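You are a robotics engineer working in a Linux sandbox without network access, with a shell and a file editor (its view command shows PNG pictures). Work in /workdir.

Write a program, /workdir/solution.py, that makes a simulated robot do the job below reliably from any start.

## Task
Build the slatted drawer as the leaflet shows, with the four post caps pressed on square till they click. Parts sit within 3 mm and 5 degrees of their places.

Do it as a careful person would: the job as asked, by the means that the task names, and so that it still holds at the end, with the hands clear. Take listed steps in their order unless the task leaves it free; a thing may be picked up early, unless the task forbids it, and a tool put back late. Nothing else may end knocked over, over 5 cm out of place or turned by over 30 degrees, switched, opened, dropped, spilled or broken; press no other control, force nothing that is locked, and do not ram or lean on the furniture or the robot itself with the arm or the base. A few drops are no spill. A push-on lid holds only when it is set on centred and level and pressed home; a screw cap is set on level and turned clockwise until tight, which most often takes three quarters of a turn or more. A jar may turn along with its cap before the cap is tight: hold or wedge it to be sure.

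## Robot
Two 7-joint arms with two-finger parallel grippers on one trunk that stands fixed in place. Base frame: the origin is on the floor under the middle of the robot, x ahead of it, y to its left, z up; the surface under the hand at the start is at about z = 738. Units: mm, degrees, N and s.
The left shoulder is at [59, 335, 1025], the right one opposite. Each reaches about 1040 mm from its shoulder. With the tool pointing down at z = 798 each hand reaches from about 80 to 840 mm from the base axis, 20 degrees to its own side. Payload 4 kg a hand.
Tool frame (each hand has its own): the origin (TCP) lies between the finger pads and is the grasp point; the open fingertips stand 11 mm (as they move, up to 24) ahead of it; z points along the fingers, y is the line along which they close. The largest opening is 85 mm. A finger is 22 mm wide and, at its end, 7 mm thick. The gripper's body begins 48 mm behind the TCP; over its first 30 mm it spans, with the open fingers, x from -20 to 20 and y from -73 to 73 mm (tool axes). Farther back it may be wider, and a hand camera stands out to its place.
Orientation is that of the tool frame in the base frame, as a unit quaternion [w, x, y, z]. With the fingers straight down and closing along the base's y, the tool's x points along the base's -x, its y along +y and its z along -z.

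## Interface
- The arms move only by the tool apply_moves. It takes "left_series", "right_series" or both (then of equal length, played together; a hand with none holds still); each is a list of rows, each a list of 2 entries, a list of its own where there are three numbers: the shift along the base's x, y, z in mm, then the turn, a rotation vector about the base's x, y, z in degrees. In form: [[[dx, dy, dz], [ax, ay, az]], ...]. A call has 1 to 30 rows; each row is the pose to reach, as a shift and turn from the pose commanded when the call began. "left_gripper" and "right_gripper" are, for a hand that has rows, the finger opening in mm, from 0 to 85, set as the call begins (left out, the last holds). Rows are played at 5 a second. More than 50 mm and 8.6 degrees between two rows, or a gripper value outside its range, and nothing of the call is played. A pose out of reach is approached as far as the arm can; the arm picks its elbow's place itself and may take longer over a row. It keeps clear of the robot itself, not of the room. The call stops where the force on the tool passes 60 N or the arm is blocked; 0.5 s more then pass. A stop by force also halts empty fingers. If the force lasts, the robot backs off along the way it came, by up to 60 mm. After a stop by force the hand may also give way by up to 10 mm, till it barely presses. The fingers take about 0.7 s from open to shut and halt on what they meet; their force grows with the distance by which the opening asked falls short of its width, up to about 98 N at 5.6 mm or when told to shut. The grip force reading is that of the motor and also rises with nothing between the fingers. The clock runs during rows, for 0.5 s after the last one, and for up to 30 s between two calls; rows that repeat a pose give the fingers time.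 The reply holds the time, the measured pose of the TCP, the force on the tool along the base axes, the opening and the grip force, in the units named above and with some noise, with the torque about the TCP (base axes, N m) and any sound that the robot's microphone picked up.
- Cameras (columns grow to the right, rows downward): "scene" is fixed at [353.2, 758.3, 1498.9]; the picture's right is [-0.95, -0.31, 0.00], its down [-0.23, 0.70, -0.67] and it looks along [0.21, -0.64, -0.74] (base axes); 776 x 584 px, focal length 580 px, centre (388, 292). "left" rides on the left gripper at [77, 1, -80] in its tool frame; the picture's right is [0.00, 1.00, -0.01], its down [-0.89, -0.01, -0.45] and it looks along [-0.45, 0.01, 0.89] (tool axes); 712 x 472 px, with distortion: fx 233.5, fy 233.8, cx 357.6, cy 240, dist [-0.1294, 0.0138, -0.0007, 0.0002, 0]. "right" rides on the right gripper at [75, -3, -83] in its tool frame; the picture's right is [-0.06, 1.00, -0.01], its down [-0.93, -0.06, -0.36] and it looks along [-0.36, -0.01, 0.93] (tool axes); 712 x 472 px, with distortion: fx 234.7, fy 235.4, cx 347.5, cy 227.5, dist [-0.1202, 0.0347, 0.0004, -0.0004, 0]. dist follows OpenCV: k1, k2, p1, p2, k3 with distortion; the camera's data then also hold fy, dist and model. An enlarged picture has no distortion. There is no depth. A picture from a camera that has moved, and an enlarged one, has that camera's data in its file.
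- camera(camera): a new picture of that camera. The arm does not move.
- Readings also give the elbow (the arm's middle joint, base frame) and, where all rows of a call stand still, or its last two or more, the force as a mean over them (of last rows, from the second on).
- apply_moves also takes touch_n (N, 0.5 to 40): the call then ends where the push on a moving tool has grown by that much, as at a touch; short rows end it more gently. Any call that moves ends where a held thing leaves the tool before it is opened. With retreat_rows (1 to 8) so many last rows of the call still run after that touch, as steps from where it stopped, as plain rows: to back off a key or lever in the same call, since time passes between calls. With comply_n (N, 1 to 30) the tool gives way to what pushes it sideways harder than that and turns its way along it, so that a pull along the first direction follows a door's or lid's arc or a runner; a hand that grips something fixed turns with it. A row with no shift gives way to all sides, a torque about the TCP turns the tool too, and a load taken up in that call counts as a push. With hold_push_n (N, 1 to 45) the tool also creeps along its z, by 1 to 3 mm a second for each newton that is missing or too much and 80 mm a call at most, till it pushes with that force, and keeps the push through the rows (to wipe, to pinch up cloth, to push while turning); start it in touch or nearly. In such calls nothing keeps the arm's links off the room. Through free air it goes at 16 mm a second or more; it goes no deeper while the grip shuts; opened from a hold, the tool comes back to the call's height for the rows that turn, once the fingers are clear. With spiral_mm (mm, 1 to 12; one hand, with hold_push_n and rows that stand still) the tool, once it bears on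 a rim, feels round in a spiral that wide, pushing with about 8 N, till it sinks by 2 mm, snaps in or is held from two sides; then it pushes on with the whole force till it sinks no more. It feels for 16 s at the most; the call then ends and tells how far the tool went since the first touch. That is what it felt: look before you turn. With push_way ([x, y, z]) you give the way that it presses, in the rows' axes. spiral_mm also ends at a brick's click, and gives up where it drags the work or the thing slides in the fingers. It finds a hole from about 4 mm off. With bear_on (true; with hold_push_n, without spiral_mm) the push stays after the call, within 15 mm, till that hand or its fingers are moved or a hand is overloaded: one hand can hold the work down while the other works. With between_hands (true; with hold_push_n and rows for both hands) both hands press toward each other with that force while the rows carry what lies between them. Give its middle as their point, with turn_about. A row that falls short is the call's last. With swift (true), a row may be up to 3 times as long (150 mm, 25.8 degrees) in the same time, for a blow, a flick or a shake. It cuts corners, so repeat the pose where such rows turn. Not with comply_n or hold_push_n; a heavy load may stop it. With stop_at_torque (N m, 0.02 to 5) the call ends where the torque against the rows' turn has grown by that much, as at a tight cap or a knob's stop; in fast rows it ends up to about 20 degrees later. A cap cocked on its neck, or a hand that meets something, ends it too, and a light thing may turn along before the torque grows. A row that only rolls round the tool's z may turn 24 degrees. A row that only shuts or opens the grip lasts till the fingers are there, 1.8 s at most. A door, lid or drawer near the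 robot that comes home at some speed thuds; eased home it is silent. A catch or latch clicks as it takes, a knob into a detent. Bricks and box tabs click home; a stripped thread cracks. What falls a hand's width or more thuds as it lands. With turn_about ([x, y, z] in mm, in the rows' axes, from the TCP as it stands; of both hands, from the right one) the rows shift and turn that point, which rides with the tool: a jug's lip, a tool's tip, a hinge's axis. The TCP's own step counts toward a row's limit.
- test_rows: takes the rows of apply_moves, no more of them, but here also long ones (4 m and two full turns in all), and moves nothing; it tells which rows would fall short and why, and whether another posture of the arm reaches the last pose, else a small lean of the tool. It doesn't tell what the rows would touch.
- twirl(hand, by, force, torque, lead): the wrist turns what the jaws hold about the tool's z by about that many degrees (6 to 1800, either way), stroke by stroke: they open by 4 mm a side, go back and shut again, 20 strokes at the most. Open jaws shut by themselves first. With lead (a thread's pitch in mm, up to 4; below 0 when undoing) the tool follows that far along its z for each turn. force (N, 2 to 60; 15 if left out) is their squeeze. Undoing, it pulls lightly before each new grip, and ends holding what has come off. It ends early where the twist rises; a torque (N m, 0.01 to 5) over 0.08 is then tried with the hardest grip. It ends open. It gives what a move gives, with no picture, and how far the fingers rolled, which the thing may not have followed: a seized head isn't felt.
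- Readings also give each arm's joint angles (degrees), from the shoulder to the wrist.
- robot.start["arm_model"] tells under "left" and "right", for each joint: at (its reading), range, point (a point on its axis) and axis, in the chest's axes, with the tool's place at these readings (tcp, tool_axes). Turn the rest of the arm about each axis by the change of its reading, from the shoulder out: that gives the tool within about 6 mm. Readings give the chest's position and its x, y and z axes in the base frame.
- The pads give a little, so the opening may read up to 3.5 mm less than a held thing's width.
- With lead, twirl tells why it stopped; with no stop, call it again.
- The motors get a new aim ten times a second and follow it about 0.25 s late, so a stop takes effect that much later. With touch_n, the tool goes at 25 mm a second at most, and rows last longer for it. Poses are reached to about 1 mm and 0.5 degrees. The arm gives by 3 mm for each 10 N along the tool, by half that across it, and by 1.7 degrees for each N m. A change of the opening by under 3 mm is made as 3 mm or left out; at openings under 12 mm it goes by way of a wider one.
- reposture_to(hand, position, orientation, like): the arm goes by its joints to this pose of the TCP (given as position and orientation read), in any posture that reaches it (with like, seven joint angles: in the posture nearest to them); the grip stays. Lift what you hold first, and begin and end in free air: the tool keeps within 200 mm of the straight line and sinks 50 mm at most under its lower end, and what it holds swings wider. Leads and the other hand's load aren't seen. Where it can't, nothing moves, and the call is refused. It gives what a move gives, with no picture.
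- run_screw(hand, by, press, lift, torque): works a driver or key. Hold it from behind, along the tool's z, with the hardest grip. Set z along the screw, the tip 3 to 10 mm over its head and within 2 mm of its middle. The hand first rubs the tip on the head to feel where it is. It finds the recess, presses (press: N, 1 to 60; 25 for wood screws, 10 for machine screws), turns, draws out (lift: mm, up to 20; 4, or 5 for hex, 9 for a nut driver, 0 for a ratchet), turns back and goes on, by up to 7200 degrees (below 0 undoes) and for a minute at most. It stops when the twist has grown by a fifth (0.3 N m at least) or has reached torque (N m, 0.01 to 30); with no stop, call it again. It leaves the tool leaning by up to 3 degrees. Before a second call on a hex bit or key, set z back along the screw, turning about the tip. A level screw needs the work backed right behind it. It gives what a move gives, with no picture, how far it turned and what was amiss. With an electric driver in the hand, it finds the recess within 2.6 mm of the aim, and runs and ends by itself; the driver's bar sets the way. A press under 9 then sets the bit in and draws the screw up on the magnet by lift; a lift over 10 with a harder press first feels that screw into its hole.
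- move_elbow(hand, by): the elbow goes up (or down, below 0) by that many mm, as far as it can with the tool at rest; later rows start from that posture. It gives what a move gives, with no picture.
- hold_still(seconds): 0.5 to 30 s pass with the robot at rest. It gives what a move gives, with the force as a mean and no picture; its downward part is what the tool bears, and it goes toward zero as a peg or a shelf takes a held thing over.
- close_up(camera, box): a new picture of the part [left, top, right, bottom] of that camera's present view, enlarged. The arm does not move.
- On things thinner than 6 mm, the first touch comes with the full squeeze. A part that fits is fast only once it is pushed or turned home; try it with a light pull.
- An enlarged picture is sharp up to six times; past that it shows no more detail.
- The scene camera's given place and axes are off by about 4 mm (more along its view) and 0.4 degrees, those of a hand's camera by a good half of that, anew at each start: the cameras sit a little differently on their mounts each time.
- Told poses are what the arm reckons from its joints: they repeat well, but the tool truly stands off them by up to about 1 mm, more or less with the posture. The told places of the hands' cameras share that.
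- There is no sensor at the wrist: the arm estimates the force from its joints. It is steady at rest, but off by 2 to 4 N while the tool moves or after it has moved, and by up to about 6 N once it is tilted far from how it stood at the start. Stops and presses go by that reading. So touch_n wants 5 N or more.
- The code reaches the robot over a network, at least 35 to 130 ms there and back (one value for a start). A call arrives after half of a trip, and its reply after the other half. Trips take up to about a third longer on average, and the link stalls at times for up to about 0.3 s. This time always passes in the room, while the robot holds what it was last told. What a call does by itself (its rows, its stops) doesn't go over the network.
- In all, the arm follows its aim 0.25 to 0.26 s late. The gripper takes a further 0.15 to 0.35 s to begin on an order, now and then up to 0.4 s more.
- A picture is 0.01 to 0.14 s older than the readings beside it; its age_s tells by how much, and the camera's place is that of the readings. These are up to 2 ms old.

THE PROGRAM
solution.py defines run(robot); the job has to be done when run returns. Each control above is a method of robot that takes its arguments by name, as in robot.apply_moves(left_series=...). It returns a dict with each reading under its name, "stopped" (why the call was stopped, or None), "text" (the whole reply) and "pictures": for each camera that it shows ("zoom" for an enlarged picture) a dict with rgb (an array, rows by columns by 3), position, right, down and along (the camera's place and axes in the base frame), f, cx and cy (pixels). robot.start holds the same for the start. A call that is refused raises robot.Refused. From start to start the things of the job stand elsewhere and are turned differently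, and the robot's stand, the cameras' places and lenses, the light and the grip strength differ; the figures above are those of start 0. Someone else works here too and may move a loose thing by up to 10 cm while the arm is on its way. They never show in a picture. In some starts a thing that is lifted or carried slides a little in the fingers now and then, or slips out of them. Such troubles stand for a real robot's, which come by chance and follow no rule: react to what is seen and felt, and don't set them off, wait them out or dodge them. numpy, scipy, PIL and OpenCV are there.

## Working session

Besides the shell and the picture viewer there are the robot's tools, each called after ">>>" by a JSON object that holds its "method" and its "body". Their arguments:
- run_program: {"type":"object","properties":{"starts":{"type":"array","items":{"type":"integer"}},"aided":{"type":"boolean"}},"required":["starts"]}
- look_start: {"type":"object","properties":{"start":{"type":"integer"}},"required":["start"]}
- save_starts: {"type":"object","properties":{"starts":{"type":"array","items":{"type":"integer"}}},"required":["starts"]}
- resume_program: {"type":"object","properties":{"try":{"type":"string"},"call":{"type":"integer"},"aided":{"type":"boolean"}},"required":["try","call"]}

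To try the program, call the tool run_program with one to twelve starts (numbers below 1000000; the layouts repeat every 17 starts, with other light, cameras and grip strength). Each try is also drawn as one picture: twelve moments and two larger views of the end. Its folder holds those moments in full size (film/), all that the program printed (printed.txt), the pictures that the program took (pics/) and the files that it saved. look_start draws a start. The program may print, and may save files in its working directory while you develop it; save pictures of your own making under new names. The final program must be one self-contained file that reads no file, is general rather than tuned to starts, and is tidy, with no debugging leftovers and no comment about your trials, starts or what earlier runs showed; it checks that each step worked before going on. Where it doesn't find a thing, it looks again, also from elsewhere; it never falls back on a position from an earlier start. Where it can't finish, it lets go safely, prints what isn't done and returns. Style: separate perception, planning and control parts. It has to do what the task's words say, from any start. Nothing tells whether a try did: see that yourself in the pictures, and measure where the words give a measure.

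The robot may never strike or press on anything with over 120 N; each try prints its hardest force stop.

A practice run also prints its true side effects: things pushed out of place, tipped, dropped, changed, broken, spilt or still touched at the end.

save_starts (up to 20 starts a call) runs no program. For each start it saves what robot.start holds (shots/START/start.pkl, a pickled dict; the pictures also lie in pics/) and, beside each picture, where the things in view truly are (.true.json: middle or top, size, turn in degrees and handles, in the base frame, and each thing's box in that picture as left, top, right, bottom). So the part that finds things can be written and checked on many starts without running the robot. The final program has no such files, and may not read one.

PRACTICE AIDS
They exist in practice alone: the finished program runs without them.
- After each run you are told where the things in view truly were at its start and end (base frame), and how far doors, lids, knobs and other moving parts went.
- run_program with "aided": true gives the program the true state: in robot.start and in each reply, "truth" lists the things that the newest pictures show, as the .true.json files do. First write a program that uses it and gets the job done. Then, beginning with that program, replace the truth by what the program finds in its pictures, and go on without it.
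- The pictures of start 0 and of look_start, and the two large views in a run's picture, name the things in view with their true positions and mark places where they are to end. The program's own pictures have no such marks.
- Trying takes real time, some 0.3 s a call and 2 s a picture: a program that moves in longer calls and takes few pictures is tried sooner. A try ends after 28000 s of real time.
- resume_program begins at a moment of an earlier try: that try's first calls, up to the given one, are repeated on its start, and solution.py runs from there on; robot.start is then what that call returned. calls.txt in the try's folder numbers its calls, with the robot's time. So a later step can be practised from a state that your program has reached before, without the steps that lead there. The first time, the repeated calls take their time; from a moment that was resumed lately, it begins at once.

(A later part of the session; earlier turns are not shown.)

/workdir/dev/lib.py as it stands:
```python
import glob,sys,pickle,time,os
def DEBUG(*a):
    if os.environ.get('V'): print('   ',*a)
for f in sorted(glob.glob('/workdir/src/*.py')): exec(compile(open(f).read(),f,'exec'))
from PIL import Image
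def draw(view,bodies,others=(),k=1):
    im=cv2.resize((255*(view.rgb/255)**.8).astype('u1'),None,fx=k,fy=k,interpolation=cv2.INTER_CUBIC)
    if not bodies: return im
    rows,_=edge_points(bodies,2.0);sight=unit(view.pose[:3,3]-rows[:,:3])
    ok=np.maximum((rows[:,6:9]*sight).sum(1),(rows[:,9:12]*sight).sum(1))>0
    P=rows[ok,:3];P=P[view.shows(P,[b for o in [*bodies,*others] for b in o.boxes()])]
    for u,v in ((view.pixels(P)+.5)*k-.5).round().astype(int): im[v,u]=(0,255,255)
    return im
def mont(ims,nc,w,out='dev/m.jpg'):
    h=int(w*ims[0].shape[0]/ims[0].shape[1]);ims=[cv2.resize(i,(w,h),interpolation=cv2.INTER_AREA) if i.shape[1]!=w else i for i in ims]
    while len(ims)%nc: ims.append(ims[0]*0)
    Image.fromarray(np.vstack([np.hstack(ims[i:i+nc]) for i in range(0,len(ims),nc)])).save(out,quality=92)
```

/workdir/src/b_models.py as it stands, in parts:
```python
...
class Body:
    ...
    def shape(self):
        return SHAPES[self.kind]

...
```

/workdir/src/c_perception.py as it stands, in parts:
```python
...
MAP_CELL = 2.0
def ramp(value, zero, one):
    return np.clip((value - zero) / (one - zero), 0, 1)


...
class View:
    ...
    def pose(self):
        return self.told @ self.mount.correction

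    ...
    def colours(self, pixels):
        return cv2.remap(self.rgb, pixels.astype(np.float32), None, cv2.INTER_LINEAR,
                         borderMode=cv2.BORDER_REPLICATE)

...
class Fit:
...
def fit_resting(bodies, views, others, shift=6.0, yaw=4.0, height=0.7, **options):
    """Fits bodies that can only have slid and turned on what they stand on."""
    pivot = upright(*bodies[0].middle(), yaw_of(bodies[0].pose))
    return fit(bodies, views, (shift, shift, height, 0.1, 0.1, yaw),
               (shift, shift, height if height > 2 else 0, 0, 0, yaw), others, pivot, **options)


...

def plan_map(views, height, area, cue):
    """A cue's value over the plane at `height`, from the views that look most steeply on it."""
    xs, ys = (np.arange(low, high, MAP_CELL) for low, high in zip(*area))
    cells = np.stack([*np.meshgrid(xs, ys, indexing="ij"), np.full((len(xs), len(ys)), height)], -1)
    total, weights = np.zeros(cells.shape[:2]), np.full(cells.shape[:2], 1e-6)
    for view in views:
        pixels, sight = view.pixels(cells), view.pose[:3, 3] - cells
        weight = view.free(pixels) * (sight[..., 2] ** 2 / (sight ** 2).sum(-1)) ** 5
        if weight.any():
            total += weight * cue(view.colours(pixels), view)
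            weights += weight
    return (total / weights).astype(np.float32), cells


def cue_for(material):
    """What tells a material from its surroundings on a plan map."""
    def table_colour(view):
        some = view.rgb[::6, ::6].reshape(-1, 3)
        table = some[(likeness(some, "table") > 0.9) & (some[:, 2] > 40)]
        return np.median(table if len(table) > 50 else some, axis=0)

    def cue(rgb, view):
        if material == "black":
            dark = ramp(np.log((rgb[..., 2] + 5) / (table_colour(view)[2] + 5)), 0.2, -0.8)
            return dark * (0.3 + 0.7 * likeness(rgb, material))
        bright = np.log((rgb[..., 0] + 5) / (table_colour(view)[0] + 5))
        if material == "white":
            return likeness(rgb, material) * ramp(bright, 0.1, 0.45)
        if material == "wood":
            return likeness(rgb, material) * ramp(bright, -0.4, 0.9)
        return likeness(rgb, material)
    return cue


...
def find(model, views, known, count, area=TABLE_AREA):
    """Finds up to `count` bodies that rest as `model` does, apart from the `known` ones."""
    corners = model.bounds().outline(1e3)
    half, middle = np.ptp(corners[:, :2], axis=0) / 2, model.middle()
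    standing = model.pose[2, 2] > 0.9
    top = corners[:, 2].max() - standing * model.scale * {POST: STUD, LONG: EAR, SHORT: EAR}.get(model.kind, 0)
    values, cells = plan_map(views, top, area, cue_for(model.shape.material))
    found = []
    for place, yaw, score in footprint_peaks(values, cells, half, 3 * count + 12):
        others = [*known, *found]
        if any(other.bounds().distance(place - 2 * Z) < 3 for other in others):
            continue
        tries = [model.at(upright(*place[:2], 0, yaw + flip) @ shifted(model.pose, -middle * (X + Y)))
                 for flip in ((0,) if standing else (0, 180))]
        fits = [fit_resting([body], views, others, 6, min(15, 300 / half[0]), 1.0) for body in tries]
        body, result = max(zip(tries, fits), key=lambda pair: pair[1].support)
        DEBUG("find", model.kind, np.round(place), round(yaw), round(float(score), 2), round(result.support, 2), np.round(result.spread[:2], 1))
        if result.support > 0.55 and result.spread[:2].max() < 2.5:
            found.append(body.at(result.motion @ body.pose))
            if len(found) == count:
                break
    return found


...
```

```bash
cd /workdir; python3 - <<'E'
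p='src/c_perception.py';s=open(p).read()
a=s.index('def plan_map');b=s.index('def cue_for')
s=s[:a]+'''def plan_map(views, height, area, cue, tall=False):
    """A cue's value over the plane at `height`, from the views that look most steeply on it.

    The flanks of `tall` things look like their tops, so for those all views have to agree.
    """
    xs, ys = (np.arange(low, high, MAP_CELL) for low, high in zip(*area))
    cells = np.stack([*np.meshgrid(xs, ys, indexing="ij"), np.full((len(xs), len(ys)), height)], -1)
    total, weights, agreed = np.zeros(cells.shape[:2]), np.full(cells.shape[:2], 1e-6), 1.0
    for view in views:
        pixels, sight = view.pixels(cells), view.pose[:3, 3] - cells
        free, steep = view.free(pixels), sight[..., 2] ** 2 / (sight ** 2).sum(-1)
        if free.any():
            value = cue(view.colours(pixels), view)
            total += free * steep ** 5 * value
            weights += free * steep ** 5
            if tall:
                solid = cv2.morphologyEx(value, cv2.MORPH_CLOSE, np.ones((7, 7)))
                agreed *= 1 - 0.5 * free * ramp(steep, 0.15, 0.4) * (1 - solid)
    return (agreed * total / weights).astype(np.float32), cells


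'''+s[b:]
s=s.replace("area, cue_for(model.shape.material))","area, cue_for(model.shape.material), model.kind in (POST, DIVIDER))")
s=s.replace('''for flip in ((0,) if standing else (0, 180))]
        fits = [fit_resting([body], views, others, 6, min(15, 300 / half[0]), 1.0)''','''for flip in (np.arange(0, 360, 90) if standing and model.kind == POST else (0,) if standing else (0, 180))]
        fits = [fit_resting([body], views, others, 6, min(25, 350 / half[0]), 1.0)''')
open(p,'w').write(s)
E
python3 dev/t1.py '*'
```

```text
runs/006_start0/data.pkl [532.4  41.  757.4] 0.943 3.1
  cal [ 3.2  1.6 -3.5] [ 0.21  0.36 -0.03]  cal [-0.4 -2.7  1.3] [-0.1   0.03  0.15]
   [530.7  40.2 757.2] 95.1 0.945 740.2 0.96 [531.0, 40.0, 747.0] -85.0 0.9465 [738.0, 756.0] 3.3
   corner post (0.5 0.5 -0.1, 0 c0.7) (-0.0 0.0 2.3, -1 c0.5) (0.2 -0.1 1.5, -1 c0.4) (0.3 0.5 0.6, 0 c0.7) 9.6
   divider (-0.5 0.5 1.4, -0) 11.1
   long slat (-0.2 -0.8 1.9, -0) (-0.2 0.1 1.6, -0) (-0.2 -0.7 1.9, 0) (-0.3 0.1 1.4, 0) 12.9
   short slat (-0.5 0.1 1.6, -0) (-0.5 0.4 1.8, -0) (-0.2 -0.4 1.7, -0) (-0.2 -0.1 2.0, 0) 14.8
   post cap (-142.2 -158.7 1.4, -30) (24.3 -136.9 1.5, -8) (0.8 0.9 1.8, 0) (-0.2 1.1 1.6, 0) 15.8
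runs/006_start11/data.pkl [534.6 277.2 764.1] 1.0061 3.2
  cal [ 1.   0.6 -0.8] [-0.16 -0.07  0.09]  cal [0.7 0.5 1.1] [-0.12  0.08 -0.23]
   [534.5 276.7 765.8] 3.5 1.0044 747.7 0.97 [535.0, 277.0, 757.0] 4.0 1.007 [747.0, 766.0] 3.3
   corner post (-0.5 0.2 0.6, -0 c0.8) (-0.3 0.3 0.6, -0 c0.8) (0.5 -1.2 0.1, 0 c0.5) (-0.2 -0.1 0.3, 0 c0.9) 8.9
   divider (0.4 -0.7 0.3, -0) 10.5
   long slat (0.2 -0.4 0.5, -0) (-0.3 -0.2 0.4, -0) (0.5 0.1 0.6, -0) (-0.0 -0.6 0.6, -0) 12.6
   short slat (-0.3 -1.0 0.5, -0) (-0.6 -0.8 0.4, -0) (-0.7 -0.6 0.6, -0) (-0.2 -0.3 0.4, -0) 14.6
   post cap (0.2 0.2 0.0, 1) (158.2 -62.5 -0.0, 25) (-0.6 0.2 -0.1, 0) (32.5 -43.5 -0.1, -29) 15.7
runs/006_start13/data.pkl [592.7 -22.1 766.9] 0.9467 3.1
  cal [ 0.7  2.8 -0.9] [-0.12  0.17 -0.18]  cal [ 1.9 -0.6  2. ] [0.03 0.05 0.26]
   [592.7 -22.6 768.2] 71.4 0.9436 751.3 0.95 [593.0, -23.0, 758.0] 71.0 0.9512 [749.0, 767.0] 3.3
   corner post (-0.0 0.4 0.3, -1 c0.8) (-0.1 0.9 0.8, -0 c0.6) (0.3 0.4 0.3, 0 c0.8) (0.2 1.0 0.0, 0 c0.8) 7.3
   divider (-1.4 -0.8 1.1, -0) 8.7
   long slat (-0.1 -0.2 1.6, 0) (0.3 -0.8 1.8, 0) (0.0 -0.9 1.6, 0) (-0.3 -0.4 1.6, -0) 10.6
   short slat (-1.5 -0.8 1.6, -0) (-1.3 -1.3 1.9, -0) (-1.3 -0.5 1.8, -0) (-1.9 -1.2 2.0, -0) 12.4
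   post cap (-0.4 0.5 1.1, -0) (95.6 -304.0 1.9, -5) (-0.4 1.0 1.0, 0) (-143.0 -313.1 1.9, 18) 13.6
runs/006_start15/data.pkl [595.2 -91.2 750.8] 1.0537 3.8
  cal [ 0.7  2.6 -4.7] [ 0.   -0.07  0.15]  cal [ 1.7  2.1 -0.9] [ 0.05 -0.03 -0.04]
   [595.  -91.8 755.1] 177.4 1.05 736.2 0.94 [596.0, -92.0, 745.0] -2.0 1.0581 [736.0, 755.0] 3.9
   corner post (-0.1 -0.7 -0.4, -1 c0.7) (-0.4 -0.1 -0.2, 0 c0.7) (-0.4 1.0 -0.1, -1 c0.6) (-0.1 -0.6 -0.2, 0 c0.7) 7.4
   divider (-0.0 -1.4 -1.0, -1) 8.9
   long slat (0.2 -0.8 -0.2, 0) (0.2 -1.2 -0.2, 0) (0.4 -0.4 0.1, 0) (0.6 -0.8 -0.0, 0) 11.1
   short slat (0.3 -0.9 -0.0, -0) (-0.3 -1.3 0.0, -0) (-0.7 -1.6 0.4, -0) (-0.3 -1.9 0.5, -0) 13.4
   post cap (-0.4 0.3 -0.6, -0) (-25.3 90.9 -0.3, -40) (-101.8 194.5 0.1, 4) (-1.4 1.3 -0.1, 1) 14.3
runs/006_start2/data.pkl [443.5 226.3 758.8] 1.0603 3.1
  cal [0.7 3.1 4.3] [ 0.12  0.03 -0.14]  cal [ 1.  -1.   3.9] [ 0.12 -0.21 -0.05]
   [442.6 229.  756.3] 107.1 1.0594 737.2 0.9 [443.0, 229.0, 745.0] -73.0 1.0698 [735.0, 754.0] 3.3
   corner post (-0.1 0.3 0.2, -1 c0.8) (0.7 0.1 -0.4, -1 c0.8) (0.2 0.3 -0.4, 1 c0.8) (-0.1 0.3 0.5, 0 c0.6) 7.4
   divider (0.2 -1.0 0.4, -0) 8.9
   long slat (1.0 -1.0 0.8, 0) (0.2 -1.9 1.6, 0) (0.4 -0.9 1.5, 0) (0.8 -1.7 1.3, 0) 10.9
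   short slat (0.4 -0.5 0.9, -1) (-0.3 -0.5 0.9, -0) (0.6 -1.2 0.7, -1) (-0.1 -1.6 1.2, -0) 12.7
   post cap (45.2 -59.6 0.8, 22) (-0.9 -0.1 0.7, 0) (-0.9 0.4 0.9, -0) (-56.2 -162.3 0.5, 37) 13.6
runs/006_start6/data.pkl [582.3 -73.2 768.6] 0.9543 2.1
  cal [ 2.2 -1.5 -0.3] [-0.18  0.33  0.25]  cal [-1.  -0.1  0.1] [ 0.14 -0.2  -0.28]
   [582.  -73.2 766. ] 169.8 0.9588 748.8 0.97 [582.0, -73.0, 757.0] 170.0 0.9581 [749.0, 766.0] 2.2
   corner post (-0.5 -0.2 -1.0, -0 c0.4) (-0.1 0.2 -1.2, -1 c0.8) (-0.1 -0.1 -1.3, -1 c0.4) (0.1 -0.2 -1.1, -1 c0.4) 8.5
   divider (0.2 0.1 -0.4, 0) 9.8
   long slat (-0.0 -0.2 0.1, -0) (0.3 -0.1 -0.2, -0) (-0.2 0.0 -0.2, -0) (0.1 -0.1 0.1, -0) 11.6
   short slat (-0.2 0.1 0.1, 0) (0.2 -0.4 0.0, 0) (0.1 -0.4 0.2, 0) (-0.4 0.1 0.2, 0) 13.2
   post cap (396.0 13.5 -1.4, -30) (12.8 -162.3 -0.5, 12) (0.2 0.4 -0.1, 0) (0.9 -0.1 -0.6, 0) 14.0
runs/006_start7/data.pkl [565.7  71.5 762.7] 0.9349 2.5
  cal [2.9 0.6 3. ] [ 0.1  -0.14  0.27]  cal [-2.6 -1.1  2.7] [ 0.14 -0.14  0.25]
   [564.7  71.7 759.3] 97.1 0.938 742.4 0.94 [564.0, 72.0, 753.0] 97.0 0.9395 [744.0, 761.0] 2.6
   corner post (0.0 -0.6 -2.6, -0 c0.5) (-0.2 -1.3 -2.6, -0 c0.6) (-0.7 -0.6 -2.3, 0 c0.4) (0.2 -0.4 -2.2, -1 c0.8) 7.0
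   divider (-0.4 -3.1 -3.6, -0) 8.3
   long slat (0.1 -0.4 -2.9, 0) (0.9 -0.3 -2.4, 0) (0.6 -0.1 -2.7, 0) (0.2 -0.4 -1.9, 0) 10.0
   short slat (-1.0 -2.7 0.6, -0) (-1.1 -2.4 0.2, 0) (-0.8 -2.4 -0.1, 0) (-0.7 -2.6 0.7, 0) 11.6
   post cap (-8.0 -262.7 -1.8, 23) (-44.0 -207.4 -1.8, -26) (-0.0 0.2 -1.7, -0) (-0.2 0.8 -0.7, -0) 12.5
```

```bash
cd /workdir && ls && wc -l src/* dev/*
```

```text
dev
pics
runs
shots
solution.py
src
start0
    126 src/a_geometry.py
    159 src/b_models.py
    448 src/c_perception.py
     59 dev/base0.py
     42 dev/col.py
     47 dev/collect.py
     17 dev/lib.py
   1124 dev/m.jpg
    226 dev/m.png
    580 dev/m2.jpg
     11 dev/mont.py
     24 dev/reach.py
     35 dev/rect.py
     22 dev/sheet.py
   2014 dev/sheet_a.jpg
   1825 dev/sheet_b.jpg
     25 dev/t1.py
      9 dev/v1.py
     21 dev/v2.py
   6814 total
```

```bash
cd /workdir && cat src/a_geometry.py src/b_models.py
```

```text
"""Builds the slatted drawer: four posts, two rings of slats, the divider and four caps.

Sections: geometry, models, perception, planning, control, and the job itself.
Lengths are in mm, angles in degrees, forces in N; poses are 4x4 matrices in the base frame.
"""
import itertools
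from dataclasses import dataclass, field

import cv2
import numpy as np
from scipy.spatial.transform import Rotation

# ======================================================================================
# Geometry
# ======================================================================================

X, Y, Z = np.eye(3)
FINGERS_DOWN = np.diag([1.0, -1.0, -1.0])


def turn(vector):
    return Rotation.from_rotvec(vector, degrees=True).as_matrix()


def turn_vector(rotation):
    return Rotation.from_matrix(rotation).as_rotvec(degrees=True)


def frame(origin=(0, 0, 0), rotation=None):
    pose = np.eye(4)
    pose[:3, 3] = origin
    if rotation is not None:
        pose[:3, :3] = rotation
    return pose


def upright(x, y, z, yaw=0.0):
    return frame((x, y, z), turn(yaw * Z))


def inverse(pose):
    return frame(-pose[:3, :3].T @ pose[:3, 3], pose[:3, :3].T)


def carry(pose, points):
    return np.asarray(points) @ pose[:3, :3].T + pose[:3, 3]


def shifted(pose, shift):
    return frame(pose[:3, 3] + shift, pose[:3, :3])


def norm(vectors):
    return np.linalg.norm(vectors, axis=-1)


def unit(vectors):
    return vectors / np.maximum(norm(vectors), 1e-9)[..., None]


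def wrap(angle, period=360.0):
    return (angle + period / 2) % period - period / 2


def heading(vector):
    return np.degrees(np.arctan2(vector[1], vector[0]))


def yaw_of(pose):
    return heading(pose[:3, 0])


def angle_between(a, b):
    return np.degrees(np.arctan2(norm(np.cross(a, b)), np.dot(a, b)))


def difference(a, b):
    """Distance and angle between two poses."""
    return norm(a[:3, 3] - b[:3, 3]), norm(turn_vector(a[:3, :3] @ b[:3, :3].T))


def lean_and_spin(rotation):
    """Splits a tool orientation into a lean off the vertical (a rotation vector) and a spin."""
    lean = unit(np.cross(-Z, rotation[:, 2])) * angle_between(-Z, rotation[:, 2])
    return lean, heading(turn(-lean) @ rotation[:, 0])


def tool_pose(origin, spin, lean=(0, 0, 0)):
    """A tool pose whose camera side points along `spin`, leant off the vertical by `lean`."""
    return frame(origin, turn(lean) @ turn(spin * Z) @ FINGERS_DOWN)


@dataclass
class Box:
    pose: np.ndarray
    half: np.ndarray

    @staticmethod
    def spanning(xs, ys, zs):
        limits = np.array([xs, ys, zs], float)
        return Box(frame(limits.mean(axis=1)), np.ptp(limits, axis=1) / 2)

    def placed(self, pose, scale=1.0):
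        return Box(pose @ frame(self.pose[:3, 3] * scale, self.pose[:3, :3]), self.half * scale)

    def local(self, points):
        return (points - self.pose[:3, 3]) @ self.pose[:3, :3]

    def distance(self, points):
        """Signed distance of points from the box's surface."""
        beyond = np.abs(self.local(points)) - self.half
        return norm(np.maximum(beyond, 0)) + np.minimum(beyond.max(axis=-1), 0)

    def hides(self, eye, points, margin=0.0):
        """Which of the sight lines from `eye` to `points` pass through the box."""
        start = self.local(eye)
        way = self.local(points) - start + 1e-9
        low, high = (-self.half - margin - start) / way, (self.half + margin - start) / way
        enter, leave = np.minimum(low, high).max(axis=-1), np.maximum(low, high).min(axis=-1)
        return (enter < leave) & (enter < 1) & (leave > 0)

    def outline(self, spacing):
        """Points along the box's twelve edges."""
        ticks = [np.linspace(-h, h, int(np.ceil(2 * h / spacing)) + 1) for h in self.half]
        grid = np.stack(np.meshgrid(*ticks), axis=-1).reshape(-1, 3)
        return carry(self.pose, grid[np.isclose(np.abs(grid), self.half).sum(axis=1) >= 2])


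# ======================================================================================
# Models: the kit at its nominal size (a start scales all of it by one factor), the gripper
# ======================================================================================

BOTTOM, POST, LONG, SHORT, DIVIDER, CAP = (
    "drawer bottom", "corner post", "long slat", "short slat", "divider", "post cap")
LEAFLET, HOLDER, LONG_RACK, SHORT_RACK = "leaflet", "post holder", "long rack", "short rack"

PLATE = 18.0                # thickness of the bottom and of the post holder
SOCKET = (116.0, 71.0)      # a socket's middle, from the bottom's middle
POST_HEIGHT, TENON, STUD = 93.0, 12.0, 7.6
SLAT_HEIGHT, EAR = 45.15, 4.0
DIVIDER_HEIGHT, TAB = 76.0, 11.0
CAP_HEIGHT = 14.0
RACK_FLOOR, RACK_HEIGHT, RACK_PITCH = 16.0, 28.0, 34.0
LEAFLET_SLOPE = 62.0


@dataclass
class Edge:
    """A convex edge between two faces, rounded with `radius`."""
    start: np.ndarray
    end: np.ndarray
    normals: tuple
    radius: float


@dataclass
class Shape:
    material: str
    boxes: list
    edges: list = field(default_factory=list)
    symmetry: float = 180.0     # the smallest turn about z that leaves the shape as it is


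def rectangle(half_x, half_y, x=0.0, y=0.0):
    return [(x + i * half_x, y + j * half_y) for i, j in ((1, -1), (1, 1), (-1, 1), (-1, -1))]


def rim_edges(outline, level, facing, radius, axes=np.eye(3)):
    """The edges round a flat face, given by its anticlockwise outline (clockwise for a hole)."""
    corners = [np.array([*corner, level]) @ axes for corner in outline]
    return [Edge(a, b, (facing * axes[2], unit(np.cross(b - a, axes[2]))), radius)
            for a, b in zip(corners, corners[1:] + corners[:1])]


def prism_edges(outline, low, high, radius, axes=np.eye(3)):
    under = rim_edges(outline, low, -1, radius, axes)
    over = rim_edges(outline, high, 1, radius, axes)
    sides = [(under[i - 1].normals[1], under[i].normals[1]) for i in range(len(outline))]
    return under + over + [Edge(a.start, b.start, normals, radius)
                           for a, b, normals in zip(under, over, sides)
                           if np.cross(*normals) @ axes[2] > 0]


def block_shape(material, half_x, half_y, low, high, radius=1.0, symmetry=180.0):
    return Shape(material, [Box.spanning((-half_x, half_x), (-half_y, half_y), (low, high))],
                 prism_edges(rectangle(half_x, half_y), low, high, radius), symmetry)


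def board_shape(material, right_half, blocks):
    """An 8 mm board in the x-z plane, from the right half of its outline, bottom to top."""
    outline = right_half + [(-x, z) for x, z in reversed(right_half)]
    return Shape(material, [Box.spanning(xs, (-4, 4), zs) for xs, zs in blocks],
                 prism_edges(outline, -4, 4, 1.0, np.array([X, Z, -Y])))


def slat_shape(length):
    end, neck, top = length / 2, length / 2 - 14, SLAT_HEIGHT
    return board_shape(
        "wood", [(neck, EAR), (neck, 0), (end, 0), (end, top), (neck, top), (neck, top - EAR)],
        [((-end, end), (EAR, top - EAR)), ((neck, end), (0, top)), ((-end, -neck), (0, top))])


def post_shape():
    """Stands on its shoulder at z = 0, with grooves toward +x and +y."""
    side, floor, lip, tall = 13, 6, 4.4, (0, POST_HEIGHT)
    outline = [(side, -side), (side, -lip), (floor, -lip), (floor, lip), (side, lip), (side, side),
               (lip, side), (lip, floor), (-lip, floor), (-lip, side), (-side, side), (-side, -side)]
    blocks = [((-side, floor), (-side, floor), tall), ((-side, side), (-side, -lip), tall),
              ((-side, -lip), (-side, side), tall), ((lip, side), (lip, side), tall),
              ((-4, 4), (-4, 4), (0, POST_HEIGHT + STUD)), ((-7, 7), (-7, 7), (-TENON, 0))]
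    return Shape("red", [Box.spanning(*block) for block in blocks],
                 prism_edges(outline, *tall, 0.9), 360.0)


def bottom_shape():
    """Its top face is at z = 0; the holes show at the foot of their 1 mm chamfers."""
    holes = [rectangle(7.25, 7.25, x, y) for x, y in rectangle(*SOCKET)] + [rectangle(4.3, 40.3)]
    edges = prism_edges(rectangle(130, 85), -PLATE, 0, 1.0)
    for hole in holes:
        edges += rim_edges(hole[::-1], -1, 1, 0.0)
    return Shape("wood", [Box.spanning((-130, 130), (-85, 85), (-PLATE, -1))], edges)


SHAPES = {
    BOTTOM: bottom_shape(),
    POST: post_shape(),
    LONG: slat_shape(216.6),
    SHORT: slat_shape(126.6),
    DIVIDER: board_shape("green", [(40, -TAB), (40, 0), (64.6, 0), (64.6, DIVIDER_HEIGHT)],
                         [((-64.6, 64.6), (0, DIVIDER_HEIGHT)), ((-40, 40), (-TAB, 10))]),
    CAP: block_shape("black", 15, 15, 0, CAP_HEIGHT, 2.0, 90.0),
    HOLDER: block_shape("wood", 115, 35, 0, PLATE),
    LONG_RACK: block_shape("brown", 37, 2 * RACK_PITCH, 0, RACK_HEIGHT),
    SHORT_RACK: block_shape("brown", 37, 2.5 * RACK_PITCH, 0, RACK_HEIGHT),
    LEAFLET: Shape("white", [Box.spanning((0, 305), (-205, 205), (-120, 0))],
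                   rim_edges(rectangle(150, 205, 150), 0, 1, 0.0), 360.0),
}


@dataclass(eq=False)
class Body:
    kind: str
    pose: np.ndarray
    scale: float

    @property
    def shape(self):
        return SHAPES[self.kind]

    def at(self, pose):
        return Body(self.kind, pose, self.scale)

    def boxes(self):
        return [box.placed(self.pose, self.scale) for box in self.shape.boxes]

    def bounds(self):
        low = np.min([box.pose[:3, 3] - box.half for box in self.shape.boxes], axis=0)
        high = np.max([box.pose[:3, 3] + box.half for box in self.shape.boxes], axis=0)
        return Box.spanning(*zip(low, high)).placed(self.pose, self.scale)

    def middle(self):
        return self.bounds().pose[:3, 3]


def fingertip(gap):
    """How far the fingertips stand ahead of the TCP at an opening."""
    return 24 - 13 * (np.clip(gap, 0, 85) / 85) ** 2.7


def finger_boxes(gap):
    """Pads, fingers, links and palm in the tool frame."""
    tip, inner = fingertip(gap), gap / 2
    one_side = [(11, (inner, inner + 5), (tip - 38, tip)),
                (8, (inner, inner + 11.5), (tip - 38, tip - 5)),
                (19, (inner, inner + 32), (tip - 58, tip - 37)),
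                (20, (min(inner, 7), max(inner + 31, 55)), (-55, tip - 55))]
    return [Box.spanning((-x, x), side * np.array(ys), zs)
            for x, ys, zs in one_side for side in (1, -1)
            ] + [Box.spanning((-20, 20), (-70, 70), (-100, -48))]


HOUSING_BOXES = [Box.spanning((-38, 38), (-42, 42), (-170, -100)),      # motor
                 Box.spanning((-56, -30), (-17, 17), (-120, -78)),      # connector
                 Box.spanning((62, 106), (-18, 18), (-120, -76)),       # camera
                 Box.spanning((30, 80), (-47, 47), (-162, -138))]       # wrist module
```

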